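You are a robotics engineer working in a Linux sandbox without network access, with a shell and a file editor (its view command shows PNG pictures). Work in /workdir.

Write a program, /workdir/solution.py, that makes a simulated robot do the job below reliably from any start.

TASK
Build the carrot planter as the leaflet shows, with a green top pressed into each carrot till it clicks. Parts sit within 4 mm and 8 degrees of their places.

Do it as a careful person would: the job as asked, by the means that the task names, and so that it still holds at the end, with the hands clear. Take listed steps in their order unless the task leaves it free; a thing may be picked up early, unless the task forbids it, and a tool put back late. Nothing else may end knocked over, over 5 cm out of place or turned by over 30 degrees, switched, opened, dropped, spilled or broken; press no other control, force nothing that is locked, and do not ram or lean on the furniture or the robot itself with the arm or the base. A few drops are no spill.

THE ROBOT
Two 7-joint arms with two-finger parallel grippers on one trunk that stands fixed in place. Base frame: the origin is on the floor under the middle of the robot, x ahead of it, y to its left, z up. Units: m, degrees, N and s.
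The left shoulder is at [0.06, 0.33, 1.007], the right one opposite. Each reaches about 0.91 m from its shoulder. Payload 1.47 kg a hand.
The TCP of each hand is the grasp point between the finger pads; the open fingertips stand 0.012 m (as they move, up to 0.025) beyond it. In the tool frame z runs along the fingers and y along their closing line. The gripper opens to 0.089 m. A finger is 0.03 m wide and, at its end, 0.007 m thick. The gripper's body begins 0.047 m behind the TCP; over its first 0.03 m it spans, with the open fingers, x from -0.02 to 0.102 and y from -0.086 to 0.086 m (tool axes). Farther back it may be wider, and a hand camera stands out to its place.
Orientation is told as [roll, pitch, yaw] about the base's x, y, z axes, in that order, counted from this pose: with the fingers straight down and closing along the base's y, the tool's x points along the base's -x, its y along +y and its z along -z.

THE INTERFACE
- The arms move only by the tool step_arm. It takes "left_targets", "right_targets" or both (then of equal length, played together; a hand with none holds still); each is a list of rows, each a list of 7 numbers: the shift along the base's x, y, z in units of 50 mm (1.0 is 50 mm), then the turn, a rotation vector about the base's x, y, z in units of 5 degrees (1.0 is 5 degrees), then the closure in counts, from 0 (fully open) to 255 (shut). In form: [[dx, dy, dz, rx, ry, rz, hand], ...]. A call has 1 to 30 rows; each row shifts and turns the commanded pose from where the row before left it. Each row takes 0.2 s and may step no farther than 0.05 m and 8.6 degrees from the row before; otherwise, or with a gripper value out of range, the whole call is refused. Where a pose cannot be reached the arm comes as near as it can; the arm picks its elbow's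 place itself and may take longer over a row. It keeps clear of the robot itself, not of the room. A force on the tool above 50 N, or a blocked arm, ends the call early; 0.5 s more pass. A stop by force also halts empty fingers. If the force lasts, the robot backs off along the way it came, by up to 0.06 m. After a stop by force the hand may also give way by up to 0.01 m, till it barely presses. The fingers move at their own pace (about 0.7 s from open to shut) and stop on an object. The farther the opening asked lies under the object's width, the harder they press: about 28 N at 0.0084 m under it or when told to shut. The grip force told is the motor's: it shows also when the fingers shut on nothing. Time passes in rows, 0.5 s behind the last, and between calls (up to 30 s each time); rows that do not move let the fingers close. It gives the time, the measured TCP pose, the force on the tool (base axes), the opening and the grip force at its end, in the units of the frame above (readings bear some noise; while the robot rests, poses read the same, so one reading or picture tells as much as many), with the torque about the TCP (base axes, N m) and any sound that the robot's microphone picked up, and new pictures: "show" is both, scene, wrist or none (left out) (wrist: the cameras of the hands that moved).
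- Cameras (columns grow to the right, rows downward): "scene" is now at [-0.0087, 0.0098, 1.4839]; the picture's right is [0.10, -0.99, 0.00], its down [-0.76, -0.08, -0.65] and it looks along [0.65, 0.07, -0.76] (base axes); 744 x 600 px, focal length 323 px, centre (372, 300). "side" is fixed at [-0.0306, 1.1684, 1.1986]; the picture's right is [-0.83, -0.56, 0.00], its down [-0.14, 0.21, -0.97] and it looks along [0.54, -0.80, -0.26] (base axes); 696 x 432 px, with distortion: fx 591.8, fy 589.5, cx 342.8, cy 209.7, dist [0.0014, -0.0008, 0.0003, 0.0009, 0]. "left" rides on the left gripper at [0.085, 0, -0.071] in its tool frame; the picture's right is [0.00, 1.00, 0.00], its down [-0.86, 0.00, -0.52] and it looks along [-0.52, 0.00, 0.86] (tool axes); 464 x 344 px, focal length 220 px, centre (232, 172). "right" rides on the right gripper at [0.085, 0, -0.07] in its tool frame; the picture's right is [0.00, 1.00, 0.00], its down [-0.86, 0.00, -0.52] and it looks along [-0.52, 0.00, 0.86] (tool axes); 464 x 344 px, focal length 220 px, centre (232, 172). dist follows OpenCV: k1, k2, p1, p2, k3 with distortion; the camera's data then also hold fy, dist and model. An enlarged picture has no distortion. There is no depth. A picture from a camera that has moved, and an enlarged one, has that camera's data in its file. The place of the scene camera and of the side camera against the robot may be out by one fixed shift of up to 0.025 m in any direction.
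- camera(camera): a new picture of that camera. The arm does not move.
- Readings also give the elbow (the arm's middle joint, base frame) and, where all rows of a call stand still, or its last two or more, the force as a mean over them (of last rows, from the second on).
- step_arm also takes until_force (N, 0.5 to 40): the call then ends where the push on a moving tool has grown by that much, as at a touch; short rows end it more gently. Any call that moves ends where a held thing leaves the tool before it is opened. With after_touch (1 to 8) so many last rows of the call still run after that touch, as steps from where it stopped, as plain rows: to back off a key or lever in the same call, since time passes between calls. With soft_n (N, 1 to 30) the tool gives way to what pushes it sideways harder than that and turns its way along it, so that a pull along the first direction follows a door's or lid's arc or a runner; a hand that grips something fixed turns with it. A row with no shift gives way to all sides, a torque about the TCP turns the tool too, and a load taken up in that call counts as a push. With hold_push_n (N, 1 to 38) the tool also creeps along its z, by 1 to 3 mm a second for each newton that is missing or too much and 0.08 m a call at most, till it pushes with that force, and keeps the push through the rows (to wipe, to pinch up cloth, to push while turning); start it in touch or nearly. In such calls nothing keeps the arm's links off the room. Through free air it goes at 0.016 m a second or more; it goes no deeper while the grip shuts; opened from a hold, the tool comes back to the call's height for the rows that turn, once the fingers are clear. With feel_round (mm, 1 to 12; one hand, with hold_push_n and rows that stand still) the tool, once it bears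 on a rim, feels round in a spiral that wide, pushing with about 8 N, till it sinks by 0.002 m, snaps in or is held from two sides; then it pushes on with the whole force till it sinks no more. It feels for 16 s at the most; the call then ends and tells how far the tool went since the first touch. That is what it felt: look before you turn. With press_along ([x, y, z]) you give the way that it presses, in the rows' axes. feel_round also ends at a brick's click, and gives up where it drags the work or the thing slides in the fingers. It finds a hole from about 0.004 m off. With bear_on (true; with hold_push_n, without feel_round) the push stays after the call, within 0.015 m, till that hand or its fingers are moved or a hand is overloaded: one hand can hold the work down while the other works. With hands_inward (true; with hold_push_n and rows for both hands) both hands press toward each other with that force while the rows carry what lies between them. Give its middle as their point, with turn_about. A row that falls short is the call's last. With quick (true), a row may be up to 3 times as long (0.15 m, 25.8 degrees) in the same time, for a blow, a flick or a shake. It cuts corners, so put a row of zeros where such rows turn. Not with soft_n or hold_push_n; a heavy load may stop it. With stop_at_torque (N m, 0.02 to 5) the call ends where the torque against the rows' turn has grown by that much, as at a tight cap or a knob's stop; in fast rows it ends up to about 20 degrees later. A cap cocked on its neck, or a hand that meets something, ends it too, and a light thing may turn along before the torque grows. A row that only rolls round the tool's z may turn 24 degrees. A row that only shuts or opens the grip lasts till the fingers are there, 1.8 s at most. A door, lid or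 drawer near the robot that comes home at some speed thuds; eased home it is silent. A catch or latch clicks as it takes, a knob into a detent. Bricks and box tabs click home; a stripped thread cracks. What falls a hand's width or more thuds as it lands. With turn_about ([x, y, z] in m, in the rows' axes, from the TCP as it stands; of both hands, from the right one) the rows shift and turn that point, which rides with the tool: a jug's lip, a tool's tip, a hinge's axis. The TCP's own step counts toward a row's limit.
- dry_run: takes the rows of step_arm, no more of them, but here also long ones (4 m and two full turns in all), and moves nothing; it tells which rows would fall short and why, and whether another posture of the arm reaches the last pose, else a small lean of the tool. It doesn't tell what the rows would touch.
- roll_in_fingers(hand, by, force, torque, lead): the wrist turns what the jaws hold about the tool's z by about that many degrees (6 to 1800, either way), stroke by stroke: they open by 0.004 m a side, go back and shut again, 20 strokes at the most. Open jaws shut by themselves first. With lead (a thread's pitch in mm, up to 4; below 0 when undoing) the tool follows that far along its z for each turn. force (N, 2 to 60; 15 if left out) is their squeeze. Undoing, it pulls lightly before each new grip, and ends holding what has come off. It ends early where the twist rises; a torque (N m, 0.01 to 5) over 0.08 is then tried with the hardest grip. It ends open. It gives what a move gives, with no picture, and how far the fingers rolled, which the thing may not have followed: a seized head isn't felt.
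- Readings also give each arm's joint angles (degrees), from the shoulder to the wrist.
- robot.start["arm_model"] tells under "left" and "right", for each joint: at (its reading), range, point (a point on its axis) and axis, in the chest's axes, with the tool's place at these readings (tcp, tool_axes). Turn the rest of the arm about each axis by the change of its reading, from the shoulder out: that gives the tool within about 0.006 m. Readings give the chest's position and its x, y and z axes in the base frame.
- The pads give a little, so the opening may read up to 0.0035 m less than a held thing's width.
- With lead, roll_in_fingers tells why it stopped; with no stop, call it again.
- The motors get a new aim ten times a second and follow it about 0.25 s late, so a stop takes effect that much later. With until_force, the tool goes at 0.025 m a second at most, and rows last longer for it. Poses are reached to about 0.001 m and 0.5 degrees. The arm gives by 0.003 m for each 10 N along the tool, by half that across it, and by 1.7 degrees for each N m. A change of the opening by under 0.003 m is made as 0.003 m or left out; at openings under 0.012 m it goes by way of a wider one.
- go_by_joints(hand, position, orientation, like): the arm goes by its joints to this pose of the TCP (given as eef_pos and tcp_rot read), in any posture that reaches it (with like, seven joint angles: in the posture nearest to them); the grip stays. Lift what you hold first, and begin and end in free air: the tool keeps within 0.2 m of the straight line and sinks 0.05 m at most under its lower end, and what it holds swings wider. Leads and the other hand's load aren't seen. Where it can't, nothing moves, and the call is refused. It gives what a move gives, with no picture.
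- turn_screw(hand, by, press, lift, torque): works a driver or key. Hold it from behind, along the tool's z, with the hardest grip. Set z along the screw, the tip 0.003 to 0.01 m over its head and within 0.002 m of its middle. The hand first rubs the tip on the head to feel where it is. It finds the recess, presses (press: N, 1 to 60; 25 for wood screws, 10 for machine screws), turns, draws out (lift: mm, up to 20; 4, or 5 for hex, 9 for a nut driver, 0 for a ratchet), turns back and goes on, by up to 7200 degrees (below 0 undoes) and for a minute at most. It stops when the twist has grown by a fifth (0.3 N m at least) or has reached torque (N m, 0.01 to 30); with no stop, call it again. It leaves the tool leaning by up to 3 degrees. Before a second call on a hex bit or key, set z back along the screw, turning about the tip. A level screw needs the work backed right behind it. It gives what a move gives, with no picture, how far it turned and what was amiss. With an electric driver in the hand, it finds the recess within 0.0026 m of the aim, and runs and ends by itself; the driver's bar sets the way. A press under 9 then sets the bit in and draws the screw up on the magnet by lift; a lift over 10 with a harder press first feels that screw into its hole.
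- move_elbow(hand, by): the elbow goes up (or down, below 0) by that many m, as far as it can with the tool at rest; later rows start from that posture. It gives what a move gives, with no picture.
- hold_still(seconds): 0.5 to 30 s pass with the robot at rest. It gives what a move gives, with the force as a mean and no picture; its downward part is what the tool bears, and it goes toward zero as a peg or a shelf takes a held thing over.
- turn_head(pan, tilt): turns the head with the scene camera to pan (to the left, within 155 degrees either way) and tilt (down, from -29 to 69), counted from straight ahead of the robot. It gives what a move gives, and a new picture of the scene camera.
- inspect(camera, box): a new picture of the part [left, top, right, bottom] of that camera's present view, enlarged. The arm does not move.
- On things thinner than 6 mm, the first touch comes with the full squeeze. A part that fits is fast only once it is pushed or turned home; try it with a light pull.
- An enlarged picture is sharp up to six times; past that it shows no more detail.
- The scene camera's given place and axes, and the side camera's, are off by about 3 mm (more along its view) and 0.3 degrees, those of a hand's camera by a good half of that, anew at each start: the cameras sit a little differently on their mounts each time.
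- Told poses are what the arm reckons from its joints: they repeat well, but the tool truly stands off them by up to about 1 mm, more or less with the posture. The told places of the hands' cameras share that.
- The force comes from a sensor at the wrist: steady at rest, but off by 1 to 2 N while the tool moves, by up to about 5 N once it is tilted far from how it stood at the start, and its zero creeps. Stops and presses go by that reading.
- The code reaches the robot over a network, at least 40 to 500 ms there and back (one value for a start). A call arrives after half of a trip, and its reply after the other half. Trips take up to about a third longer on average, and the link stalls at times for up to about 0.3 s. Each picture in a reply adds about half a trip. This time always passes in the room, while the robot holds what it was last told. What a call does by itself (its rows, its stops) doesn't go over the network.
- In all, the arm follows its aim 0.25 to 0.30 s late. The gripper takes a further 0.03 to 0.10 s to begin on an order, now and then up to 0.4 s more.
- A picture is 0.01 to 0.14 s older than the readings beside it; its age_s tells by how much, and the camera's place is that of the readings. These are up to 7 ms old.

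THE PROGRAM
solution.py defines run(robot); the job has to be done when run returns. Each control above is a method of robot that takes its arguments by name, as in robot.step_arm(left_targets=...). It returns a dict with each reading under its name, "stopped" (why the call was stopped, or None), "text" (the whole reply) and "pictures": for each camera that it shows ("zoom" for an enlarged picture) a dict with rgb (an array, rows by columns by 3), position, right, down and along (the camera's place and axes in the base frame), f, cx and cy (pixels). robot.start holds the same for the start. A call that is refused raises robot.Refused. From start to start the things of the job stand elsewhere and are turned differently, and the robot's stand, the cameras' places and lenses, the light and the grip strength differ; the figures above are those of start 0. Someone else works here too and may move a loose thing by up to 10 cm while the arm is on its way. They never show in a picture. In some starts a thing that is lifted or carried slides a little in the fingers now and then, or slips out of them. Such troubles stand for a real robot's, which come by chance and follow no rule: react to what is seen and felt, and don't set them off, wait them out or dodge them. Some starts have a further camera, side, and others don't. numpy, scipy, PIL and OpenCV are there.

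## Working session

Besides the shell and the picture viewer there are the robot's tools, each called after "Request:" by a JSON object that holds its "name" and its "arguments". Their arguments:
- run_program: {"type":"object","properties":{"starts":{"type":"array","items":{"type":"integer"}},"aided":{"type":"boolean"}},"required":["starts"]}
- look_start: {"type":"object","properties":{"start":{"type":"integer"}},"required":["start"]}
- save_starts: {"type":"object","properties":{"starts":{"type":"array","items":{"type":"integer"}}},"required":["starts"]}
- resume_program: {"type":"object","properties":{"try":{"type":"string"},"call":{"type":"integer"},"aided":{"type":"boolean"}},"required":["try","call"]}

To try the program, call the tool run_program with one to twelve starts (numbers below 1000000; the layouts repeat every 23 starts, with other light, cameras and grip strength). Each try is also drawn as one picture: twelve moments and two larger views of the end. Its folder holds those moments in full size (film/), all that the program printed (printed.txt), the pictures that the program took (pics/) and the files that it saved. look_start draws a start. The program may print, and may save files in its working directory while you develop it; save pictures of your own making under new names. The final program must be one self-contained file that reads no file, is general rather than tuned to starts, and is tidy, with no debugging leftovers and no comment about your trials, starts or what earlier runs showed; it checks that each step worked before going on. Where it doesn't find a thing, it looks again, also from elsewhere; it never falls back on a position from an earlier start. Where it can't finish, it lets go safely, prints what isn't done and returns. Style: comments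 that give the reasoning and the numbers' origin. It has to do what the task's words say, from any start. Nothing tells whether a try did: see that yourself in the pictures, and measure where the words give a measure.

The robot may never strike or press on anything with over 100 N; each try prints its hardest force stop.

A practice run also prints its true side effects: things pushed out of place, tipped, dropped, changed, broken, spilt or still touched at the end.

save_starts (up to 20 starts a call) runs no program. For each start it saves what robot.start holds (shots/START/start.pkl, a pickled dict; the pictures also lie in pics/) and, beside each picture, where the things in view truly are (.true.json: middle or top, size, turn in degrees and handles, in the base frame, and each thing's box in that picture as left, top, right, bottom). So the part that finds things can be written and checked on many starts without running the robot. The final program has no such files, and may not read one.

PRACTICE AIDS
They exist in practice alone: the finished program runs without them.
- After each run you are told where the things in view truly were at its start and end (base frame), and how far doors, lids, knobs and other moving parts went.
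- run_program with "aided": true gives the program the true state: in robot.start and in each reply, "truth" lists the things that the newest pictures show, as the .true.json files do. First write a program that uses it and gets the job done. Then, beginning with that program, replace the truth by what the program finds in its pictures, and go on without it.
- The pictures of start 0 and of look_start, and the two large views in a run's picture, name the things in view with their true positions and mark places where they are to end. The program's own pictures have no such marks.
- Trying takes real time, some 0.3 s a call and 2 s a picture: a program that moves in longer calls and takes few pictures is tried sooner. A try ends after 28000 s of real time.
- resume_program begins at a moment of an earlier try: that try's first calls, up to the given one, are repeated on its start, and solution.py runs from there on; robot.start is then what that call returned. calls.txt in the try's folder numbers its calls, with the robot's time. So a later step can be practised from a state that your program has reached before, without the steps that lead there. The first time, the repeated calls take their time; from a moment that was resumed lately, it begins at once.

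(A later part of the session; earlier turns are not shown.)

```bash
cd /workdir && cat src/10_geometry.py src/20_arm.py
```

```text
"""Builds the carrot planter in the leaflet's order: side panels, end panels, soil board, carrots, tops, sign.

The mat, the planter's base and the racks are fixed to each other and to the table, so the program first
finds this "kit" in its pictures and from then on works in the kit's frame: origin on the mat under the
middle of the base, x away from the robot, y to the left, z up. Lengths are in millimetres and angles in
degrees, except in the calls to the robot and in the small corrections of the pose fits (radians).
"""
import dataclasses
import functools
import itertools

import cv2
import numpy as np
from scipy.cluster.vq import kmeans2
from scipy.sparse.csgraph import dijkstra
from scipy.spatial import ConvexHull
from scipy.spatial.distance import cdist
from scipy.spatial.transform import Rotation

# ----------------------------------------------------------------------------------------------------------
# Poses and solids
# ----------------------------------------------------------------------------------------------------------

EX, EY, EZ = np.eye(3)
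RANDOM = np.random.default_rng(0)


def unit(v):
    v = np.asarray(v, float)
    return v / np.maximum(np.linalg.norm(v, axis=-1, keepdims=True), 1e-12)


def rot(axis, degrees):
    return Rotation.from_rotvec(unit(axis) * np.radians(degrees)[..., None]).as_matrix()


def axes(z, x):
    """The rotation with this z axis and with its x axis as near to x as can be."""
    z = unit(z)
    y = unit(np.cross(z, x))
    return np.column_stack([np.cross(y, z), y, z])


def pose(p=(0, 0, 0), R=np.eye(3)):
    """A 4 by 4 pose, or a stack of them."""
    T = np.zeros(np.broadcast_shapes(np.shape(p)[:-1], R.shape[:-2]) + (4, 4))
    T[..., :3, :3], T[..., :3, 3], T[..., 3, 3] = R, p, 1
    return T


def inv(T):
    return np.linalg.inv(T)


def apply(T, points):
    return np.asarray(points, float) @ T[:3, :3].T + T[:3, 3]


def raised(T, height):
    return pose(height * EZ) @ T


def nudge(step):
    """The pose change made of a shift and a rotation vector (radians)."""
    return pose(step[:3], Rotation.from_rotvec(step[3:]).as_matrix())


def difference(A, B):
    """Distance and angle between two poses."""
    cos = (np.trace(A[:3, :3].T @ B[:3, :3]) - 1) / 2
    return np.linalg.norm(A[:3, 3] - B[:3, 3]), np.degrees(np.arccos(np.clip(cos, -1, 1)))


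def angle(a, b):
    return np.degrees(np.arccos(np.clip(np.sum(unit(a) * unit(b), -1), -1, 1)))


def block(centre, half, radius=0.0, R=np.eye(3)):
    """A solid: a box grown by a radius, kept as its pose with a fifth column (half sizes, radius)."""
    return np.column_stack([pose(centre, R), [*half, radius]])


def box(x, y, z):
    spans = np.array([x, y, z], float)
    return block(spans.mean(1), np.ptp(spans, axis=1) / 2)


def rod(a, b, radius, half_width=0.0):
    """A capsule from a to b, widened by half_width along x."""
    along = np.subtract(b, a) + 1e-6 * EZ
    return block(np.add(a, b) / 2, (half_width, 0, np.linalg.norm(along) / 2), radius, axes(along, EX))


def placed(T, solids):
    """The solids moved by a pose, or by each of a stack of poses."""
    frames = T[..., None, :, :] @ solids[..., :4]
    return np.concatenate([frames, np.broadcast_to(solids[..., 4:], frames.shape[:-1] + (1,))], -1)


def gaps(moving, fixed, enough=20.0):
    """For each of a stack of solid sets, its least distance from the fixed solids, up to `enough`.

    Pairs that may be near are tried along their separating axes, which never overstates the distance.
    """
    stack = moving.reshape(-1, *moving.shape[-3:])
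    least = np.full(len(stack), float(enough))
    centre = stack[..., :3, 3]
    reach = np.linalg.norm(stack[..., :3, 4], axis=-1) + stack[..., 3, 4] + enough
    span = np.einsum("bij,bj->bi", np.abs(fixed[:, :3, :3]), fixed[:, :3, 4]) + fixed[:, 3:, 4]
    low, high = (centre - reach[..., None]).min((0, 1)), (centre + reach[..., None]).max((0, 1))
    for other in fixed[np.all((fixed[:, :3, 3] + span > low) & (fixed[:, :3, 3] - span < high), 1)]:
        local, size = (centre - other[:3, 3]) @ other[:3, :3], other[:3, 4]
        outside = local - np.clip(local, -size, size)
        near = np.sum(outside ** 2, -1) < (reach + other[3, 4]) ** 2
        if not near.any():
            continue
        own, offset = stack[near], local[near]
        frame, half = own[:, :3, :3].transpose(0, 2, 1) @ other[:3, :3], own[:, :3, 4]
        back = np.einsum("nij,nj->ni", frame, offset)
        normals = unit(np.concatenate([
            frame, np.broadcast_to(np.eye(3), frame.shape), outside[near][:, None],
            (back - np.clip(back, -half, half))[:, None] @ frame,
            np.cross(frame[:, :, None], np.eye(3)).reshape(-1, 9, 3)], 1) + 1e-9)
        apart = (np.abs(normals @ offset[..., None]) - np.abs(normals @ frame.transpose(0, 2, 1)) @ half[..., None])
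        apart = (apart[..., 0] - np.abs(normals) @ size).max(1) - own[:, 3, 4] - other[3, 4]
        np.minimum.at(least, np.nonzero(near)[0], apart)
    return least.reshape(moving.shape[:-3])


def first_hit(eye, rays, solids):
    """How far each ray from the eye gets before it meets a solid. Rounded solids count as square here."""
    reach = np.full(len(rays), 1e4)
    for solid in solids:
        half, offset = solid[:3, 4] + solid[3, 4] - 0.3, eye - solid[:3, 3]
        clear = offset @ offset - half @ half
        near = np.flatnonzero(-rays @ offset > np.sqrt(clear)) if clear > 0 else np.arange(len(rays))
        start, way = (offset @ solid[:3, :3])[:, None], solid[:3, :3].T @ rays[near].T + 1e-9
        a, b = (-half[:, None] - start) / way, (half[:, None] - start) / way
        enter, leave = np.minimum(a, b).max(0), np.maximum(a, b).min(0)
        reach[near] = np.where((enter < leave) & (enter > 0), np.minimum(enter, reach[near]), reach[near])
    return reach


def hidden(points, eye, solids):
    """Which points the solids hide from the eye. Points on a solid's near side count as seen."""
    return first_hit(eye, unit(points - eye), solids) < np.linalg.norm(points - eye, axis=1)


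# ----------------------------------------------------------------------------------------------------------
# The robot's arms and grippers
# ----------------------------------------------------------------------------------------------------------

HANDS = ("left", "right")
CAMERAS = ("scene",) + HANDS
OTHER = {"left": "right", "right": "left"}
FINGERS_DOWN = np.diag([-1.0, 1.0, -1.0])

# The chain of robot.start["arm_model"], turned back to all joints at zero: the axes alternate between z and
# y, and the left arm counts its z joints the other way round.
SHOULDER = {"left": np.array([60.0, 330, 1007]), "right": np.array([60.0, -330, 1007])}
MIRROR = {"left": np.array([-1.0, 1, -1, 1, -1, 1, -1]), "right": np.ones(7)}
UPPER_ARM, FOREARM, WRIST = np.array([[52.5, 0, 293], [-77.5, 0, 342.5], [-76, 0, 246.9]])
# Its joint ranges, with elbow and wrist cut short of where the arm folds onto itself.
JOINT_LOW = np.array([-175.0, -116, -175, 23, -175, -95, -175])
JOINT_HIGH = np.array([175.0, 118, 175, 168, 175, 135, 175])
REST = np.array([0.0, -40, 0, 95, 0, 100])

# Capsules (two ends, radius) that cover the right arm's links as pictures show them, in the frames that
# link_frames gives. The left arm is its mirror image.
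CAPSULES = [
    [((0, 0, 90), (0, 0, 190), 56), ((0, 10, 190), (20, 50, 245), 50), ((20, 50, 245), (52, 45, 293), 52)],
    [((0, 0, 0), (0, -50, 0), 54), ((0, -58, 0), (-77, -58, 60), 42), ((-77, -35, 75), (-77, 0, 130), 48)],
    [((0, 0, -220), (0, 0, -130), 45), ((0, -10, -130), (0, -45, -70), 44), ((0, -45, -70), (0, -52, 3), 46)],
    [((0, 0, 0), (-76, 0, -10), 46), ((-76, 0, -10), (-76, 0, 60), 44), ((0, 0, 0), (-60, 0, 40), 42)]]
LINKS = {hand: [np.array([rod(np.multiply(a, (1, side, 1)), np.multiply(b, (1, side, 1)), r) for a, b, r in link])
                for link in CAPSULES] for hand, side in (("left", -1), ("right", 1))}
# The deck, the mast with the head, and the columns that the shoulders stand on.
TRUNK = np.array([box((-400, 175), (-450, 450), (0, 745)), rod((-70, 0, 750), (-70, 0, 1480), 95)])
COLUMN = {hand: rod(at - 260 * EZ, at, 80)[None] for hand, at in SHOULDER.items()}

CAMERA_ON_HAND = pose((85, 0, -70.5), axes((-0.515, 0, 0.857), EY))
FULL_OPENING, EMPTY = 88.8, 1.0


def spin(axis, radians):
    c, s = np.cos(radians), np.sin(radians)
    R = np.zeros(np.shape(radians) + (3, 3))
    i, j = (axis + 1) % 3, (axis + 2) % 3
    R[..., axis, axis], R[..., i, i], R[..., j, j], R[..., i, j], R[..., j, i] = 1, c, c, -s, s
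    return R


def link_frames(hand, joints):
    """Poses of upper arm, forearm (two links), wrist and tool in the robot's base frame."""
    q = np.moveaxis(np.radians(joints * MIRROR[hand]), -1, 0)
    R3 = spin(2, q[0]) @ spin(1, q[1]) @ spin(2, q[2])
    R4 = R3 @ spin(1, q[3])
    R5 = R4 @ spin(2, q[4])
    R6 = R5 @ spin(1, q[5])
    elbow = SHOULDER[hand] + R3 @ UPPER_ARM
    wrist = elbow + R4 @ FOREARM
    frames = np.tile(np.eye(4), (5, *q[0].shape, 1, 1))
    frames[..., :3, :3] = R3, R4, R5, R6, R6 @ spin(2, q[6] + np.pi)
    frames[..., :3, 3] = 0 * elbow + SHOULDER[hand], elbow, wrist, wrist, wrist + R6 @ WRIST
    return frames


def postures(hand, T):
    """Joint angles that put the tool at T (base frame): one family, sampled over the last joint.

    The last joint fixes the wrist's place and so the elbow's bend; the elbow then has to swing round the
    line from shoulder to wrist until the forearm is square to the wrist's hinge.
    """
    q7 = np.radians(np.arange(-172, 172, 0.75))
    R6 = T[:3, :3] @ spin(2, np.pi - q7)
    line = T[:3, 3] - R6 @ WRIST - SHOULDER[hand]
    length = np.linalg.norm(line, axis=1)
    foot = (UPPER_ARM @ UPPER_ARM - FOREARM @ FOREARM + length ** 2) / (2 * length)
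    height = np.sqrt(np.maximum(UPPER_ARM @ UPPER_ARM - foot ** 2, 0))
    rise = np.arctan2(height, foot) + np.arctan2(UPPER_ARM[0], UPPER_ARM[2])
    fall = np.arctan2(height, length - foot) - np.arctan2(FOREARM[0], FOREARM[2])
    line = unit(line)
    along = np.sum(line * R6[:, :, 1], 1)
    across = R6[:, :, 1] - along[:, None] * line
    cos = along / np.tan(fall) / np.maximum(np.linalg.norm(across, axis=1), 1e-9)
    k = np.repeat(np.flatnonzero((height > 0) & (np.abs(cos) <= 1)), 2)
    sin = np.sqrt(1 - cos[k] ** 2) * np.resize([1, -1], len(k))
    line, across, rise, fall, R6 = line[k], unit(across[k]), rise[k, None], fall[k, None], R6[k]
    out = cos[k, None] * across + sin[:, None] * np.cross(line, across)
    a3, a5 = np.cos(rise) * line + np.sin(rise) * out, np.cos(fall) * line - np.sin(fall) * out
    a4, a6, a7 = np.cross(out, line), R6[:, :, 1], R6[:, :, 2]
    q1 = np.arctan2(a3[:, 1], a3[:, 0])

    def turn(a, b, about):
        return np.arctan2(np.sum(np.cross(a, b) * about, 1), np.sum(a * b, 1))

    q = np.degrees(np.column_stack([q1, np.arccos(np.clip(a3[:, 2], -1, 1)), turn(spin(2, q1) @ EY, a4, a3),
                                    rise + fall, turn(a4, a6, a5), turn(a5, a7, a6), q7[k]]))
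    q = np.vstack([q, q * [1, -1, 1, 1, 1, 1, 1] + [180, 0, 180, 0, 0, 0, 0]])
    q = (q * MIRROR[hand] + 180) % 360 - 180
    return q[np.all((q > JOINT_LOW + 3) & (q < JOINT_HIGH - 3), 1)]


def knuckle_swing(opening):
    """Each finger rides on 55 mm links that stand at 40.15 degrees to the tool's z when fully open."""
    return 40.15 - np.degrees(np.arcsin((opening / 2 - 8.95) / 55))


def fingertip(opening):
    """How far the fingertips stand beyond the TCP: 12 mm when open, nearly 25 mm when about shut."""
    return 55 * np.cos(np.radians(40.15 - knuckle_swing(opening))) - 30


def finger_solids(opening):
    """A 7 mm plate carries the pad; from 9 mm behind the tip a narrower rib makes the finger 14 mm thick."""
    y, z = opening / 2, fingertip(opening)
    one = np.array([box((-15.5, 15.5), (y, y + 7), (z - 40, z)), box((-9.5, 9.5), (y + 7, y + 14), (z - 42, z - 8.5))])
    return np.concatenate([one, placed(pose(R=rot(EZ, 180)), one)])


def palm_solids(opening):
    """The rest of the hand, measured in pictures and grown by about 2 mm: linkage, housing, camera."""
    y, z = opening / 2, fingertip(opening)
    inner, outer = (0, y + 11.5, z - 45), (0, y + 26, z - 61)
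    knee = np.array([0, 35, -91]) + rot(EX, knuckle_swing(opening)) @ [0, 45, 24]
    linkage = np.array([rod(inner, outer, 7, 5), rod(inner, (0, 20, -76), 7, 9),
                        rod(outer, knee, 8, 1), rod(knee, (0, 35, -91), 8, 1)])
    housing = [block((2, 0, -68), (23, 45, 15), 8), block((0, 0, -115), (22, 33, 22), 18),
               block((-46, 0, -100), (11, 17, 19), 2), rod((0, 0, -140), (0, 0, -175), 41),
               rod((0, 45, -165), (0, -45, -165), 13), rod((85, 0, -88), (38, 0, -122), 9),
               block((91, 0, -81), (12, 13, 12), 2, CAMERA_ON_HAND[:3, :3])]
    return np.concatenate([linkage, placed(pose(R=rot(EZ, 180)), linkage), housing])


def hand_solids(opening):
    return np.concatenate([finger_solids(opening), palm_solids(opening)])


def arm_solids(hand, frames):
    return np.concatenate([placed(frame, link) for frame, link in zip(frames, LINKS[hand])], -3)


def stretch(hand, T):
    """For tool poses in the base frame, the least distance of the wrist from the shoulder (649 at full stretch)."""
    line = T[..., :3, 3] - WRIST[2] * T[..., :3, 2] - SHOULDER[hand]
    along = np.sum(line * T[..., :3, 2], -1)
    return np.hypot(along, np.sqrt(np.sum(line ** 2, -1) - along ** 2 + 1e-6) + WRIST[0])
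```

```bash
cd /workdir && cat src/30_models.py src/55_find.py
```

```text
# ----------------------------------------------------------------------------------------------------------
# The kit and its parts. All sizes were measured in enlarged pictures taken from several sides.
# ----------------------------------------------------------------------------------------------------------

def rectangle(x, y, half_x, half_y, z):
    return np.array([(x + a * half_x, y + b * half_y, z) for a, b in ((-1, -1), (1, -1), (1, 1), (-1, 1))], float)


def circle(x, y, radius, z, corners=20):
    a = np.arange(corners) * 2 * np.pi / corners
    return np.column_stack([x + radius * np.cos(a), y + radius * np.sin(a), np.full(corners, z)])


def turned(profile):
    """Corners of a convex lathe shape, from its (z, radius) pairs."""
    return np.vstack([circle(0, 0, radius, z, 32) for z, radius in profile])


def slab(outline, half_x):
    """Corners of a flat convex piece, from its (y, z) outline."""
    return np.array([(x, y, z) for y, z in outline for x in (-half_x, half_x)], float)


def corners(solid):
    return apply(solid[:, :4], np.array(list(itertools.product((-1, 1), repeat=3))) * solid[:3, 4])


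def surface(pieces, count):
    """Random points on the outside of convex pieces, and their normals."""
    hulls = [ConvexHull(piece) for piece in pieces]
    triangles = np.vstack([hull.points[hull.simplices] for hull in hulls])
    areas = np.linalg.norm(np.cross(*np.diff(triangles, axis=1).swapaxes(0, 1)), axis=1)
    chosen = RANDOM.choice(len(areas), count, p=areas / areas.sum())
    points = np.einsum("ni,nij->nj", RANDOM.dirichlet(np.ones(3), count), triangles[chosen])
    normals = np.vstack([hull.equations[:, :3] for hull in hulls])[chosen]
    outside = np.all([((points + 0.3 * normals) @ hull.equations[:, :3].T + hull.equations[:, 3]).max(1) > 0
                      for hull in hulls], 0)
    return points[outside], normals[outside]


def evenly(rows, count):
    """So many of the rows, each as far as can be from those before."""
    chosen, distance = [0], np.inf
    while len(chosen) < count:
        distance = np.minimum(distance, np.linalg.norm(rows - rows[chosen[-1]], axis=1))
        chosen.append(distance.argmax())
    return rows[chosen]


class Shape:
    """A thing as solids (to keep clear of), convex pieces (its outline) and closed lines on its faces."""

    def __init__(self, solids, pieces, lines):
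        self.solids, self.pieces = np.array(solids), pieces
        marks = []
        for line, facing in lines:
            for a, b in zip(line, np.roll(line, -1, 0)):
                length = np.linalg.norm(b - a)
                count = max(1, int(length / (2.5 if length < 40 else 7)))
                marks += [(a + (b - a) * (i + 0.5) / count, unit(b - a), facing) for i in range(count)]
        self.marks = np.array(marks, float).reshape(-1, 3, 3)


TABLE_Z, BASE_Z, POST_Z, SOCKET_Z, RACK_Z = -8.0, 16.0, 82.0, 40.0, 10.0
MIDDLE_Y, SOCKET_Y = 20.0, -147.0
HOLE_YS = 42.0 * np.arange(-2, 3)
TABLE = box((-295, 560), (-625, 625), (-70, TABLE_Z))
MAT = box((-245, 85), (-410, 410), (-30, 0))
# Fixed blocks as (x, y, half x, half y, top): the base, its socket for the sign, the racks of the side and end
# panels, the sign's stand, and the two blocks with spare holes for tops and carrots.
BLOCKS = [(0, 0, 50, 175, BASE_Z), (0, SOCKET_Y, 13.9, 13.9, SOCKET_Z), (-115, 0, 34.7, 125.3, RACK_Z),
          (-130, 290, 15.7, 72.2, RACK_Z), (45, -290, 17.7, 17.7, 22), (-77.5, -305, 50.4, 77.9, 12),
          (7.5, 305, 55, 82.4, 32)]


def kit_shape():
    solids = [TABLE, MAT] + [box((x - a, x + a), (y - b, y + b), (-20, z)) for x, y, a, b, z in BLOCKS]
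    lines = [rectangle(*sizes) for sizes in BLOCKS + [(-80, 0, 165, 410, 0), (0, SOCKET_Y, 5.6, 5.6, SOCKET_Z)]]
    lines += [circle(0, MIDDLE_Y + y, 6.05, BASE_Z) for y in HOLE_YS]
    for (x, y, _, _, z), radius in zip(BLOCKS[-2:], (3.9, 10.55)):
        lines += [circle(x + 32.5 * (-1) ** i, y + 30 * i, radius, z) for i in range(-2, 3)]
    post = [(15, 112), (22.35, 112), (22.35, 117.1), (29.65, 117.1), (29.65, 112), (37, 112), (37, 134), (15, 134),
            (15, 126.65), (20.05, 126.65), (20.05, 119.35), (15, 119.35)]
    for a, b in itertools.product((-1, 1), repeat=2):
        solids.append(block((26 * a, MIDDLE_Y + 123 * b, POST_Z / 2), (11, 11, POST_Z / 2)))
        lines.append(np.array([(a * x, MIDDLE_Y + b * y, POST_Z) for x, y in post]))
    solids += [box((-232, -172), (y - 5, y + 5), (0, 12)) for y in (-105, 105)]
    return Shape(solids, [], [(line, EZ) for line in lines])


KIT = kit_shape()
# The leaflet is an A3 sheet that leans back on a prop. Its origin is the middle of its lower edge.
LEAN = pose(R=rot(EY, 29.5))
LEAFLET = np.array([*placed(LEAN, box((-4, 10), (-216, 216), (0, 312))[None]),
                    box((0, 185), (-216, 216), (-5, 4)), box((90, 185), (-150, 150), (0, 150))])
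# The table stands in a corner, with a second table on its left.
ROOM = np.array([box((-2000, 1000), (-900, -606), (-800, 2000)), box((540, 900), (-900, 2000), (-800, 2000)),
                 box((-80, 560), (625, 2000), (-70, 10)), box((-80, 560), (800, 2000), (0, 120))])


def ramp(value, low, high):
    return np.clip((value - low) / (high - low), 0, 1)


# Colour classes, from 0 to 1. Each camera is first balanced so that the kit's wood reads as WOOD.
WOOD = np.array([175, 147, 103])


def orange(r, g, b):
    """Shaded wood is nearly as saturated as a carrot, but yellower; an overexposed carrot is yellower too."""
    return ramp(g / r - 0.15 * ramp(g, 100, 140), 0.66, 0.58) * ramp(b / g, 0.56, 0.44) * ramp(r, 45, 75)


def green(r, g, b):
    return ramp(g / (np.maximum(r, b) + 3), 1.15, 1.4)


def white(r, g, b):
    """Bluer than the table, brighter and less blue than the mat."""
    return ramp(b / r, 0.74, 0.82) * ramp(b / r - r / 500, 0.88, 0.78) * ramp(r, 65, 95)


def shade(r, g, b):
    return ramp(r, 105, 80) * ramp(b / r, 1, 0.9)


def brown(r, g, b):
    """Wood, mat and paper all have a green of about the cube root of r r b; the soil board is redder."""
    return ramp(g / np.cbrt(r * r * b), 0.97, 0.93) * ramp(b / r, 0.22, 0.32) * ramp(b / r, 0.9, 0.8)


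def black(r, g, b):
    return ramp(np.maximum(r, np.maximum(g, b)), 60, 35)


class Kind(Shape):
    """A sort of part. Its frame is the kit's when it is built in, with the origin at the middle of its foot.

    `same` are the turns about its middle that leave it looking the same, `rests` the ways it may lie about,
    and `coloured` tells which points of its surface have its colour.
    """

    def __init__(self, name, colour, solids, pieces, lines, same, rests, coloured=lambda x, y, z: True):
        super().__init__(solids, pieces, lines)
        self.name, self.colour, self.rests = name, colour, np.array(rests)
        self.corners = np.vstack(pieces)
        self.middle = EZ * self.corners[:, 2].max() / 2
        self.radius = np.linalg.norm(self.corners - self.middle, axis=1).max()
        self.same = [pose(self.middle - R @ self.middle, R) for R in [np.eye(3)] + same]
        points, normals = surface(pieces, 6000)
        self.points = evenly(points, 40)
        keep = np.ones(len(points), bool) & coloured(*points.T)
        # Patches of the coloured surface: their middles, and their normals scaled by their areas.
        samples = np.hstack([points, 5 * normals])[keep]
        patches, labels = kmeans2(samples, evenly(samples, 140), minit="matrix")
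        self.skin = patches[:, :3] - 0.1 * patches[:, 3:], patches[:, 3:] * 32 * np.bincount(labels)[:, None] / len(labels)

    def at(self, middle, R):
        return pose(middle - R @ self.middle, R)


def panel_kind(name, half, rests):
    """A white board, 6 by 54 mm in section, whose edges are chamfered by 1.5 mm at the top and the foot."""
    rims = [rectangle(0, 0, 3 - cut, half - cut, z) for cut, z in ((1.2, 0), (0, 1.5), (0, 52.5), (1.2, 54))]
    faces = [(np.array([(3 * x, y, z) for y, z in ((-half, 1.5), (half, 1.5), (half, 52.5), (-half, 52.5))]), x * EX)
             for x in (-1, 1)]
    return Kind(name, white, [box((-3, 3), (-half, half), (0, 54))], [np.vstack(rims)], faces, HALF_TURNS, rests)


def soil_kind():
    solids = [box((-29, 29), (-111.1, 111.1), (0, 8)), box((-14, 14), (-129, 129), (0, 8))]
    side = np.array([(14, -129), (14, -111.1), (29, -111.1), (29, 111.1), (14, 111.1), (14, 129)])
    lines = [(line, facing) for z, facing in ((0, -EZ), (8, EZ))
             for line in [np.column_stack([np.vstack([side, -side]), np.full(12, z)])]
             + [circle(0, y, 14.75, z, 24) for y in HOLE_YS]]
    return Kind("soil board", brown, solids, [corners(s) for s in solids], lines, HALF_TURNS, [UPRIGHT, FLAT],
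                lambda x, y, z: np.hypot(x, y - HOLE_YS[:, None]).min(0) > 15)


def carrot_kind():
    heights, radii = np.transpose(CARROT_PROFILE)
    solids = [block(z * EZ, (0, 0, 2), np.interp(z, heights, radii)) for z in (5, 13, 22, 32, 43, 55, 68, 82)]
    solids.append(block(93 * EZ, (4.5, 4.5, 0), 7))
    crown = [(circle(0, 0, radius, 100), EZ) for radius in (3.8, radii[-1])]
    return Kind("carrot", orange, solids, [turned(CARROT_PROFILE)], crown, [], [rot(EY, 85), UPRIGHT, rot(EY, 180)])


def top_kind():
    side = np.array([(0, 13), (5.3, 13), (9.2, 20), (13.2, 30), (15.4, 39), (16, 45), (15.3, 49), (13.6, 50.6),
                     (11.5, 49.7), (8.5, 46.3), (5.4, 41.5), (0, 28)])
    middle = np.array([(5.3, 13), (5.4, 41.5), (4.3, 50), (2.7, 56), (1.2, 59.3), (0, 60)])
    leaves = [side, side * (-1, 1), np.vstack([middle, middle * (-1, 1)])]
    pieces = [turned([(0, 2.6), (1, 3.5), (10, 3.5)]), turned([(10, 7), (13, 7)])] + [slab(leaf, 4) for leaf in leaves]
    solids = [rod(3.5 * EZ, 10 * EZ, 3.5), block(11.5 * EZ, (5, 5, 0), 1.8), box((-4, 4), (-4.5, 4.5), (13, 60))]
    solids += [block((0, 7.6 * y, 32.5), (2, 2.6, 16.5), 2, rot(EX, -17 * y)) for y in (-1, 1)]
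    return Kind("top", green, solids, pieces, [], HALF_TURNS[2:], [rot(EY, 93), UPRIGHT, rot(EX, 74)])


def sign_kind():
    solids = [box((-5, 5), (-5, 5), (0, 86)), box((-4, 4), (-36, 36), (85, 127))]
    faces = [(np.array([(4.2 * x, y, z) for y, z in ((-33, 88), (33, 88), (33, 124), (-33, 124))]), x * EX)
             for x in (-1, 1)]
    return Kind("sign", black, solids, [corners(s) for s in solids], faces, HALF_TURNS[2:], [FLAT, UPRIGHT],
                lambda x, y, z: (np.abs(y) < 33) & (np.abs(z - 106) < 17))


HALF_TURNS = [rot(axis, 180) for axis in np.eye(3)]
UPRIGHT, FLAT = np.eye(3), rot(EY, 90)
CARROT_PROFILE = [(0, 2.3), (1.2, 3.2), (8, 5), (17, 6.95), (25, 8.45), (35, 10.05), (45, 11.4), (55, 12.55),
                  (65, 13.4), (75, 14.05), (83, 14.4), (88, 14.5), (92, 14.1), (95, 13.35), (98, 11.9), (100, 9.9)]
SIDE_PANEL = panel_kind("side panel", 116, [UPRIGHT, FLAT])
END_PANEL = panel_kind("end panel", 19.4, [UPRIGHT, FLAT, rot(EX, 30), rot(EX, 60), rot(EX, 90)])
SOIL, CARROT, TOP, SIGN = soil_kind(), carrot_kind(), top_kind(), sign_kind()

# Where the parts belong, in the leaflet's order. A carrot's tip ends 8 mm down a hole of the base.
PLACES = {SIDE_PANEL: [pose((x, MIDDLE_Y, BASE_Z)) for x in (26, -26)],
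          END_PANEL: [pose((0, MIDDLE_Y + y, BASE_Z), rot(EZ, 90)) for y in (-123, 123)],
          SOIL: [pose((0, MIDDLE_Y, BASE_Z + 54))],
          CARROT: [pose((0, MIDDLE_Y + y, 8)) for y in HOLE_YS],
          TOP: [pose((0, MIDDLE_Y + y, 98)) for y in HOLE_YS],
          SIGN: [pose((0, SOCKET_Y, BASE_Z))]}
# The slots of the racks. They are looked at first, and count only if the pictures show the part there.
SLOTS = {SIDE_PANEL: [(-92, 0, 0), (-138, 0, 0)], END_PANEL: [(-130, 250, 0), (-130, 330, 0)],
         SOIL: [(-202.3, 0, 12)], SIGN: [(45, -290, 0)]}


# ----------------------------------------------------------------------------------------------------------
# Finding the kit and the parts
# ----------------------------------------------------------------------------------------------------------

# Spots on the table for each hand to look at, and from where: every corner is seen from two sides.
VANTAGES = {"left": [((-60, 110, 30), (-0.4, 0.1, 1)), ((90, 320, 20), (-0.1, -0.3, 1)),
                     ((40, 400, 20), (-0.1, 0.6, 1)), ((-130, 340, 20), (-0.3, 0.3, 1))],
            "right": [((-20, -70, 30), (-0.2, -0.2, 1)), ((50, -270, 30), (-0.1, 0.55, 1)),
                      ((50, -320, 30), (-0.1, -0.45, 1)), ((-120, -320, 20), (-0.3, 0, 1))]}


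def find_kit(rig):
    """Fixes the kit's frame from the scene camera, turning the head until it shows the mat; then the leaflet."""
    for pan, tilt in ((0, 50), (-20, 50), (20, 50), (0, 35), (-10, 60), (10, 42)):
        rig.calibration = Calibration()
        picture = rig.lenses["scene"] = rig.call("turn_head", pan=pan, tilt=tilt)["pictures"]["scene"]
        rig.calibration.base = inv(find_mat(rig.view("scene", picture))[0]) @ rig.calibration.base
        if rig.calibration.register("scene", rig.view("scene", picture), rig.scenery(), True, spread(7, 0.6)) > 0.65:
            break
    else:
        return False
    for hand in HANDS:
        rig.photograph(hand, learn=True)
    # Until it is found, the leaflet is taken to stand anywhere along the mat's far edge.
    rig.room = np.concatenate([ROOM] + [placed(pose((90, y, TABLE_Z)), LEAFLET) for y in (-150, 150)])
    for hand in HANDS:
        rig.rest(hand)
    leaflet = find_leaflet(rig.photograph("scene", rectangle(170, 0, 80, 370, 100)))
    rig.room = np.concatenate([ROOM, placed(leaflet, LEAFLET)])
    return True


def survey(rig, scatter):
    """Views of the whole table from many sides, which also teach the calibration. `scatter` varies them."""
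    views = []
    for hand in HANDS:
        rig.rest(OTHER[hand])
        rig.jaws(hand, FULL_OPENING)
        for spot, side in VANTAGES[hand]:
            spot, side = (spot, side) + scatter * RANDOM.normal(size=(2, 3)) * [(40, 70, 0), (0.25, 0.3, 0)]
            if rig.aim_camera(hand, spot[None], 270, lambda outward: angle(outward, side) / 5):
                views.append(rig.photograph(hand, learn=True))
    rig.rest(HANDS[-1])
    return views + [rig.photograph("scene", rectangle(-50, y, 200, 130, 30), True) for y in (380, 0, -380)]


def look_at(rig, cameras, points):
    """Enlarged views of the points from those of the cameras that have some of them in sight."""
    return [rig.photograph(camera, points) for camera in cameras
            if rig.outlook(camera).shows(points, KIT.solids).mean() > 0.15]


def filled_place(part):
    """The place in which a part sits within the task's 4 mm and 8 degrees, or None.

    A carrot's turn about its length doesn't matter. Nor does a top's until it is pressed its last 2 mm home.
    """
    for place in [] if part.T is None else PLACES[part.kind]:
        tilt = min(difference(part.T, place @ turn)[1] for turn in part.kind.same)
        if part.kind is CARROT or part.kind is TOP and not part.clicked:
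            tilt = angle(part.T[:3, 2], EZ)
        if tilt < 8 and np.linalg.norm(part.middle - apply(place, part.kind.middle)) < 4 + 2 * (part.kind is TOP):
            return place
    return None


def take_stock(rig, scatter):
    """Finds all parts that aren't known to be built in. Those with a last known pose are looked for there first.

    A part that was felt going into its place and is seen nowhere else is still there, hidden by its neighbours.
    """
    views = survey(rig, scatter)
    for part in sorted((part for part in rig.parts if part.place is None), key=lambda part: part.T is None):
        found = search(part.kind, views, rig.others(part), part.T)
        if found is None or part.T is not None and difference(found, part.T)[0] > 4: say("stock", part.kind.name, part.T is not None and part.middle.round(), found is not None and apply(found, part.kind.middle).round())
        if found is not None or filled_place(part) is None:
            part.T = found
        part.place = filled_place(part)


def recognise(rig, part, views, prior, expected):
    """Checks in close views that a part is about where it is expected, and refines its pose."""
    T, _, share = fit(part.kind, expected, views, rig.scenery(part), prior)
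    total, most = Evidence(part.kind, views, rig.others(part)).weigh(T)
    note(f"seen {len(views)}v {total:.0f}/{most:.0f}", part, T, share)
    if share < 0.5 or total < -0.3 * most:
        return False
    part.T = T
    return True


def confirm(rig, part, views, expected):
    """Counts a part as built in only if the views show it in a place."""
    part.place = filled_place(part) if recognise(rig, part, views, spread(2, 2), expected) else None
    if part.place is None:
        part.clicked = False
        raise Setback(f"the {part.kind.name} isn't seen in its place")
```

```bash
cd /workdir && cat src/40_vision.py
```

```text
# ----------------------------------------------------------------------------------------------------------
# Seeing: shapes are laid over the edges in the pictures
# ----------------------------------------------------------------------------------------------------------

def spread(shift, degrees):
    """Covariance of a pose correction, from its standard deviations."""
    return np.diag(np.concatenate([np.ones(3) * shift, np.ones(3) * np.radians(degrees)]) ** 2)


class View:
    """A picture with its camera's pose (x right, y down, z ahead) and the solids of room and robot."""

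    def __init__(self, picture, T, cover, balance=1.0):
        self.rgb = cv2.GaussianBlur(np.asarray(picture["rgb"] * balance, np.float32), (0, 0), 0.8) + 1
        self.f, self.centre = picture["f"], np.array([picture["cx"], picture["cy"]])
        self.size = np.array(self.rgb.shape[1::-1])
        self.T, self.cover = T, cover

    @property
    def eye(self):
        return self.T[:3, 3]

    def project(self, points):
        """Pixels of the points, and how many pixels a millimetre makes at each."""
        local = (points - self.eye) @ self.T[:3, :3]
        scale = self.f / np.maximum(local[..., 2], 1.0)
        return self.centre + local[..., :2] * scale[..., None], scale

    def sparse(self):
        """Every other pixel: colours, rays, and how far each gets to room or robot, table, mat and wood."""
        pixels = grid(*[np.arange(1, size, 2) for size in self.size])
        rays = unit((pixels.reshape(-1, 2) - self.centre) / self.f @ self.T[:3, :2].T + self.T[:3, 2])
        groups = [self.cover] + np.split(KIT.solids, [1, 2])
        return self.sample(pixels), rays, [first_hit(self.eye, rays, group) for group in groups]

    def holds(self, pixels):
        return np.all((pixels > 4) & (pixels < self.size - 4), -1)

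    def shows(self, points, solids):
        return self.holds(self.project(points)[0]) & ~hidden(points, self.eye, np.concatenate([solids, self.cover]))

    def sample(self, grid):
        """Colours at a grid of pixel places, red first. Pixel centres lie at the halves."""
        colours = cv2.remap(self.rgb, (grid - 0.5).astype(np.float32), None, cv2.INTER_LINEAR,
                            borderMode=cv2.BORDER_REPLICATE)
        return np.moveaxis(colours, -1, 0)


def outlines(view, shape, T):
    """For each convex piece, the corners on its outline and their pixels."""
    for piece in shape.pieces:
        points = apply(T, piece)
        pixels = view.project(points)[0]
        order = cv2.convexHull(pixels.astype(np.float32), returnPoints=False)[:, 0]
        yield points[order], pixels[order]


def expected_edges(view, shape, T, solids):
    """Points where the view should show an edge of the shape, the edges' normals, and which are outline."""
    marks = shape.marks @ T[:3, :3].T
    marks[:, 0] += T[:3, 3]
    marks = marks[np.sum(unit(view.eye - marks[:, 0]) * marks[:, 2], 1) > 0.2]
    points, tangents = [marks[:, 0]], [marks[:, 1]]
    loops = list(outlines(view, shape, T))
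    for loop, pixels in loops:
        lengths = np.linalg.norm(np.roll(pixels, -1, 0) - pixels, axis=1) + 1e-9
        ends = np.cumsum(lengths)
        arc = np.arange(2, ends[-1], max(4, 1.2 * view.project(loop)[1].mean(), ends[-1] / 240))
        i = np.searchsorted(ends, arc)
        sides = (np.roll(loop, -1, 0) - loop)[i]
        along = loop[i] + sides * (1 - (ends[i] - arc) / lengths[i])[:, None]
        outer, spots = np.ones(len(i), bool), view.project(along)[0]
        for _, other in loops:
            if other is not pixels:
                normals = unit((np.roll(other, -1, 0) - other)[:, ::-1] * (1, -1))
                outer &= (spots @ normals.T - np.sum(other * normals, 1)).max(1) > 1.5
        points.append(along[outer])
        tangents.append(unit(sides[outer]))
    points, tangents = np.vstack(points), np.vstack(tangents)
    seen = np.flatnonzero(view.shows(points, solids))
    seen = seen[::len(seen) // 700 + 1]
    direction = view.project(points[seen] + 0.1 * tangents[seen])[0] - view.project(points[seen])[0]
    return points[seen], unit(direction[:, ::-1] * (1, -1)), seen >= len(marks)


def found_edges(view, pixels, normals, reach, colour, coloured):
    """The strongest colour steps across each expected edge: their offsets in pixels and strengths (0 to 1).

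    `coloured` tells, from 0 to 1, how far a step has to lead out of the given colour in order to count.
    """
    offsets = np.arange(-reach - 4, reach + 4.1, 0.5)
    grid = pixels[:, None] + offsets[:, None] * normals[:, None]
    sideways = (normals[:, ::-1] * (1, -1))[:, None]
    profile = sum(view.sample(grid + k * sideways) for k in (-1.5, 0, 1.5)) / 3
    step = np.linalg.norm(np.roll(profile, -2, 2) - np.roll(profile, 2, 2), axis=0)
    grain = 3 + 1.5 * np.percentile(step, 30)
    before, after = np.roll(step, 1, 1), np.roll(step, -1, 1)
    strength = ((step >= before) & (step > after)) * np.maximum(0, 1 - grain / (step + 1e-6))
    if np.any(coloured):
        member = colour(*profile)
        inside = np.maximum(np.roll(member, 4, 1), np.roll(member, 8, 1))
        outside = np.minimum(np.roll(member, -4, 1), np.roll(member, -8, 1))
        strength *= 1 - coloured[:, None] * (1 - ramp(inside - outside, 0, 0.6))
    strength[:, np.abs(offsets) > reach] = 0
    exact = offsets + 0.25 * (before - after) / np.minimum(before - 2 * step + after, -1e-3)
    best = np.argsort(-strength, 1)[:, :int(3 + reach / 8)]
    return np.take_along_axis(exact, best, 1), np.take_along_axis(strength, best, 1)


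def fit(shape, T, views, solids, prior, pivot=None, doubt=None, rounds=3):
    """Moves a shape from T until its edges lie on those in the views.

    `prior` is the covariance of the correction about `pivot`, and `doubt` how widely to search, if that is
    less. Since a neighbouring edge is easily taken for the right one, many first guesses are followed and
    the one that explains the most edges wins. Returns the pose, its covariance, and the share of the
    expected edges that were found.
    """
    pivot = apply(T, shape.middle) if pivot is None else pivot
    doubt = prior if doubt is None else doubt
    stiffness, total, share, covariance = inv(prior), np.zeros(6), 0.0, prior
    # Orange and green stand out against everything; white is also the leaflet's colour.
    trust = {CARROT: 1.0, TOP: 1.0, SIDE_PANEL: 0.4, END_PANEL: 0.4}.get(shape, 0.0)
    for _ in range(rounds):
        slopes, offsets, strengths, noise = [], [], [], []
        for view in views:
            points, normals, outline = expected_edges(view, shape, T, solids)
            if len(points) < 6:
                continue
            pixels, scale = view.project(points)
            depthwise = -np.sum(normals * (pixels - view.centre), 1) / view.f
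            shift = scale[:, None] * np.column_stack([normals, depthwise]) @ view.T[:3, :3].T
            slope = np.hstack([shift, np.cross(points - pivot, shift)])
            reach = int(np.clip(4 + 3 * np.sqrt(np.sum(slope @ doubt * slope, 1)).mean(), 5, 72))
            offset, strength = found_edges(view, pixels, normals, reach, trust and shape.colour, trust * outline)
            padding = ((0, 0), (0, 12 - offset.shape[1]))
            slopes.append(slope)
            offsets.append(np.pad(offset, padding))
            strengths.append(np.pad(strength, padding))
            noise.append(np.hypot(0.7, 0.2 * scale))
        if not slopes:
            return T, covariance, 0.0
        slope, offset, strength, noise = map(np.concatenate, (slopes, offsets, strengths, noise))
        used = max(1, np.count_nonzero(strength.any(0)))
        offset, strength = offset[:, :used], strength[:, :used]
        play = np.sqrt(np.sum(slope @ doubt * slope, 1))
        count = int(np.clip(8 * np.mean(play / noise), 4, 80))
        steps = np.random.default_rng(0).normal(size=(count, 6)) @ np.linalg.cholesky(doubt).T
        steps[0] = 0
        for narrowing in (0.7, 0.5, 0.35, 0.25, 0.15, 0.08, 0.03, 0, 0):
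            width = np.hypot(narrowing * play, noise)
            miss = offset - (steps @ slope.T)[..., None]
            match = strength / (1 + (miss / width[:, None]) ** 2 / 3) ** 2
            nearest = match.argmax(2)[..., None]
            miss, match = (np.take_along_axis(a, nearest, 2)[..., 0] for a in (miss, match))
            # Neighbouring points err together, so each counts for a third of a measurement.
            weight = match / width ** 2 / 3
            normal = (slope.T * weight[:, None]) @ slope + stiffness
            pull = (weight * miss) @ slope - (total + steps) @ stiffness
            steps += np.linalg.solve(normal, pull[..., None])[..., 0]
        best = np.argmax(match.sum(1) - 0.5 * np.sum((total + steps) @ stiffness * (total + steps), 1))
        T = pose(pivot) @ nudge(steps[best]) @ pose(-pivot) @ T
        pivot, total = pivot + steps[best, :3], total + steps[best]
        covariance, share = inv(normal[best]), np.mean(match[best] > 0.2)
        doubt = doubt / (25 if share > 0.6 else 3) + covariance
    return T, covariance, share


class Calibration:
    """Where the robot stands in the kit's frame and how its cameras sit, as one Kalman filter.

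    The starting errors are the stated ones: up to 25 mm for the scene camera, about 2 mm for the hands'.
    """

    def __init__(self):
        self.base = inv(pose((650, 60, 748)))
        self.mounts = {camera: np.eye(4) for camera in CAMERAS}
        sizes = [spread((200, 200, 3), (0.03, 0.03, 20)), spread(12, 0.4), spread(2, 0.2), spread(2, 0.2)]
        self.covariance = np.diag(np.concatenate([np.diag(size) for size in sizes]))
        self.wood = {camera: WOOD[None] for camera in CAMERAS}

    def balance(self, camera):
        """The gains that give the kit's wood its usual colour, leaving out what was overexposed."""
        seen = self.wood[camera]
        return WOOD / np.median(seen[seen[:, 0] <= max(250, np.percentile(seen[:, 0], 15))], 0)

    def learn_colour(self, camera, view, solids):
        spots = np.vstack([RANDOM.uniform((x - a, y - b, z), (x + a, y + b, z), (int(a * b / 30), 3))
                           for x, y, a, b, z in BLOCKS])
        colours, before = view.sample(view.project(spots)[0][None])[:, 0].T, self.balance(camera)
        self.wood[camera] = np.vstack([self.wood[camera], colours[view.shows(spots, solids)] / before])
        view.rgb *= self.balance(camera) / before

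    def camera_pose(self, camera, picture):
        told = pose(1000 * np.array(picture["position"]), axes(picture["along"], picture["right"]))
        return self.base @ told @ self.mounts[camera]

    def register(self, camera, view, solids, learn=False, doubt=None):
        """Corrects the view's pose by the kit's edges in it and returns the share of them that was found.

        With `learn` the filter takes the correction in.
        """
        effect = np.zeros((6, 24))
        effect[:, :6] = np.eye(6)
        effect[:3, 3:6] = np.cross(np.eye(3), view.eye).T
        i = 6 + 6 * CAMERAS.index(camera)
        effect[:, i:i + 6] = np.kron(np.eye(2), view.T[:3, :3])
        # An arm stands off its told pose by up to 1 mm, differently in each posture.
        prior = effect @ self.covariance @ effect.T + (spread(0.3, 0.03) if camera == "scene" else spread(0.5, 0.08))
        seen, covariance, share = fit(KIT, np.eye(4), [view], solids, prior, view.eye, doubt, 4 if learn else 2)
        if share > 0.5:
            corrected = inv(seen) @ view.T
            change = np.concatenate([corrected[:3, 3] - view.eye, Rotation.from_matrix(seen[:3, :3].T).as_rotvec()])
            view.T = corrected
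            if learn:
                self.learn_colour(camera, view, solids)
                gain = self.covariance @ effect.T @ inv(prior)
                self.covariance = self.covariance - gain @ (prior - covariance) @ gain.T
                steps = (gain @ change).reshape(4, 6)
                self.base = nudge(steps[0]) @ self.base
                for name, step in zip(CAMERAS, steps[1:]):
                    self.mounts[name] = self.mounts[name] @ nudge(step)
        return share


def grid(xs, ys):
    return np.stack(np.meshgrid(xs, ys), -1)


def find_mat(view):
    """The kit's rough pose, from the pattern that the bluish mat makes among the wood; and how well it matched."""
    plane = np.pad(grid(np.arange(-600, 500, 4.0), np.arange(-900, 900, 4.0)), ((0, 0), (0, 0), (0, 1)))
    r, _, b = view.sample(view.project(plane)[0])
    bluish = np.clip(6 * (b - r) / (b + r + 10) + 0.3, -1, 1)
    bluish *= view.shows(plane.reshape(-1, 3), ROOM[:0]).reshape(bluish.shape)
    window, results = plane[90:-90, 55:-70], []
    for yaw in range(-25, 26):
        local = window.reshape(-1, 3) @ rot(EZ, yaw)
        mat, table = (np.all(np.abs(local[:, :2] - s[:2, 3]) < s[:2, 4], 1) for s in (MAT, TABLE))
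        mat[mat] = ~hidden(local[mat], view.eye @ rot(EZ, yaw), KIT.solids)
        pattern = (2.0 * mat - table).reshape(window.shape[:2])
        scores = cv2.matchTemplate(bluish.astype(np.float32), pattern.astype(np.float32), cv2.TM_CCORR_NORMED)
        row, column = np.unravel_index(scores.argmax(), scores.shape)
        results.append((pose(plane[row, column] - window[0, 0], rot(EZ, yaw)), scores.max()))
    return max(results, key=lambda result: result[1])


def find_leaflet(view):
    """The leaflet's pose behind the mat: where the picture is paler inside its rim than outside."""
    sheets = [apply(LEAN, [(0, y * (210 + out), z) for y, z in ((-1, 200), (-1, 5 - out), (1, 5 - out), (1, 200))])
              for out in (-5, 5)]
    rims = np.array([np.linspace(sheet[:-1], sheet[1:], 25).reshape(-1, 3) for sheet in sheets])
    spots = np.pad(grid(np.arange(80, 190, 3), np.arange(-150, 150, 3)), ((0, 0), (0, 0), (0, 1))).reshape(-1, 3)
    results = []
    for yaw in range(-15, 16):
        r, _, b = view.sample(view.project(spots[:, None] + TABLE_Z * EZ + rims.reshape(-1, 3) @ rot(EZ, -yaw))[0])
        scores = np.clip(np.subtract(*np.split(b / r, 2, 1)), 0, 0.15).mean(1)
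        results.append((pose(spots[scores.argmax()] + TABLE_Z * EZ, rot(EZ, yaw)), scores.max()))
    return max(results, key=lambda result: result[1])[0]


class Evidence:
    """What the colours in some views say for or against a kind of part at any pose, given the other parts."""

    def __init__(self, kind, views, others):
        self.kind, self.maps, spots = kind, [], [np.zeros((0, 3))]
        for view in views:
            colours, rays, depths = view.sparse
            depths = np.array(depths + [first_hit(view.eye, rays, solids) for solids in others])
            member = kind.colour(*colours)
            if kind is SIGN:
                # The lettering belongs to the black face.
                member = cv2.morphologyEx(member, cv2.MORPH_CLOSE, np.ones((5, 5)))
            # The colour counts for nothing before the leaflet, the robot or whatever mostly has it anyway.
            behind, depth = depths.argmin(0), depths.min(0)
            usual = np.bincount(behind, member.ravel()) / np.maximum(np.bincount(behind), 1)
            usual[0] = 1
            # White in deep shade takes on the colour of the wood around it, so such pixels say nothing against it.
            against = (1 - member) * (1 - shade(*colours) * (kind.colour is white))
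            weight = member * ramp(usual[behind], 0.6, 0.25).reshape(member.shape) - against
            # Where two carrots or tops touch, the rim of their patch tells more than its inside.
            inside = cv2.GaussianBlur(member, (0, 0), 1.5 * view.f / np.median(depth)) * (weight > 0)
            stress = 1.6 - 1.2 * inside if kind in (CARROT, TOP) else 1
            self.maps.append((view, np.float32([weight, weight * stress]), depth.reshape(member.shape)))
            sure = np.flatnonzero(cv2.erode(weight, np.ones((3, 3))) > 0.3)
            sure = sure[RANDOM.random(len(sure)) < (depth[sure] / view.f) ** 2]
            spots.append(view.eye + rays[sure] * (depth[sure] - RANDOM.exponential(25, len(sure)))[:, None])
        self.spots = np.vstack(spots)

    def votes(self, points, normals=None, rim=False):
        """The evidence at each point, summed over the views that have it in sight, and the most it could be."""
        total, most = np.zeros((2, *points.shape[:-1]))
        for view, weight, depth in self.maps:
            pixels, toward = view.project(points)[0], view.eye - points
            seen = view.holds(pixels)
            if seen.any():
                distance = np.sqrt(np.einsum("...i,...i", toward, toward))
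                column, row = np.moveaxis(np.clip(pixels, 0, view.size - 2).astype(int) // 2, -1, 0)
                seen &= distance < depth[row, column] + 3
                if normals is not None:
                    seen = seen * np.maximum(np.einsum("...i,...i", normals, toward), 0) / distance
                total, most = total + seen * weight[int(rim), row, column], most + seen
        return total, most

    def weigh(self, poses, rim=False):
        """The same for the part at each pose, summed over its surface."""
        points, normals = (rows @ poses[..., :3, :3].swapaxes(-1, -2) for rows in self.kind.skin)
        if self.kind.colour is white:
            # A face that looks down or to the back wall takes on the table's colour.
            normals *= (normals @ (EZ - EX) > 0)[..., None]
        return np.sum(self.votes(points + poses[..., None, :3, 3], normals, rim), -1)

    def score(self, poses, leniency):
        """The evidence, less a price for reaching into the table or hovering above it.

        Rough guesses need some `leniency`, or they would lose against those that are out of sight.
        """
        points = self.kind.points @ poses[..., :3, :3].swapaxes(-1, -2) + poses[..., None, :3, 3]
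        lowest = np.min(points[..., 2] - ground(points), -1)
        total, most = self.weigh(poses, True)
        return total + leniency * most - np.where(lowest < 0, -2 * lowest, 0.15 * lowest)

    def distinct(self, poses, scores, count):
        """The best poses, without those whose two ends lie close to a better one's."""
        poses = poses[np.argsort(-scores)[:4 * count]]
        ends = np.hstack([poses[:, :3, 3], poses[:, :3, 3] + poses[:, :3, :3] @ (2 * self.kind.middle)])
        return poses[~np.tril(cdist(ends, ends) < 12, -1).any(1)][:count]

    def guesses(self):
        """A few likely poses: random ones at coloured spots, bettered by ever smaller random steps.

        The spots around them are used up, so that another call looks elsewhere.
        """
        kind, count = self.kind, 2500
        if len(self.spots) < 5:
            return []
        R = rot(EZ, RANDOM.uniform(0, 360, count)) @ RANDOM.choice(kind.rests, count)
        odds, centre = 2 ** self.votes(self.spots)[0].clip(max=2), kind.skin[0].mean(0)
        poses = pose(RANDOM.choice(self.spots, count, p=odds / odds.sum()) - R @ centre, R)
        scores = self.score(poses, 0.8)
        for count, size in zip(np.geomspace(120, 16, 16).astype(int), np.geomspace(9, 1, 16)):
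            poses = self.distinct(poses, scores, count)
            steps = RANDOM.normal(size=(len(poses) * 12, 2, 3)) * size * RANDOM.random((len(poses) * 12, 2, 1))
            steps[::12] = 0
            turns = Rotation.from_rotvec(steps[:, 1] * 2 / min(kind.radius, 60)).as_matrix()
            poses = poses[:, None] @ kind.at(kind.middle + steps[:, 0], turns).reshape(-1, 12, 4, 4)
            scores = self.score(poses, 0.09 * size)
            poses, scores = poses[np.arange(len(poses)), scores.argmax(1)], scores.max(1)
        poses = self.distinct(poses, scores, 6)
        self.spots = self.spots[cdist(self.spots, [apply(T, centre) for T in poses]).min(1) > 35]
        return poses


def ground(points, margin=0):
    """The height of mat or table under the points, with the mat taken to be wider by a margin."""
    return np.where(np.all(np.abs(points[..., :2] - MAT[:2, 3]) < MAT[:2, 4] + margin, -1), 0, TABLE_Z)


def search(kind, views, others, hint=None):
    """The pose of a part of this kind that is none of the others (given by their solids), or None.

    A `hint` is tried first. Both the edges and the colours have to agree.
    """
    evidence, solids = Evidence(kind, views, others), np.concatenate([KIT.solids, *others])
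    best, found = 5.0, None
    for guesses in itertools.chain([[] if hint is None else [hint]], (evidence.guesses() for _ in range(4))):
        for guess in guesses:
            T, _, share = fit(kind, guess, views, solids, spread((6, 6, 3), 10), doubt=spread(2, 120 / kind.radius))
            if share > 0.35:
                T, _, share = fit(kind, T, views, solids, spread((6, 6, 3), 10), doubt=spread(kind.radius / 30, 1))
            total, most = evidence.weigh(T)
            if share > 0.55 and total > 0.25 * most and total * share > best:
                best, found = total * share, T
        if found is not None:
            break
    return found
```

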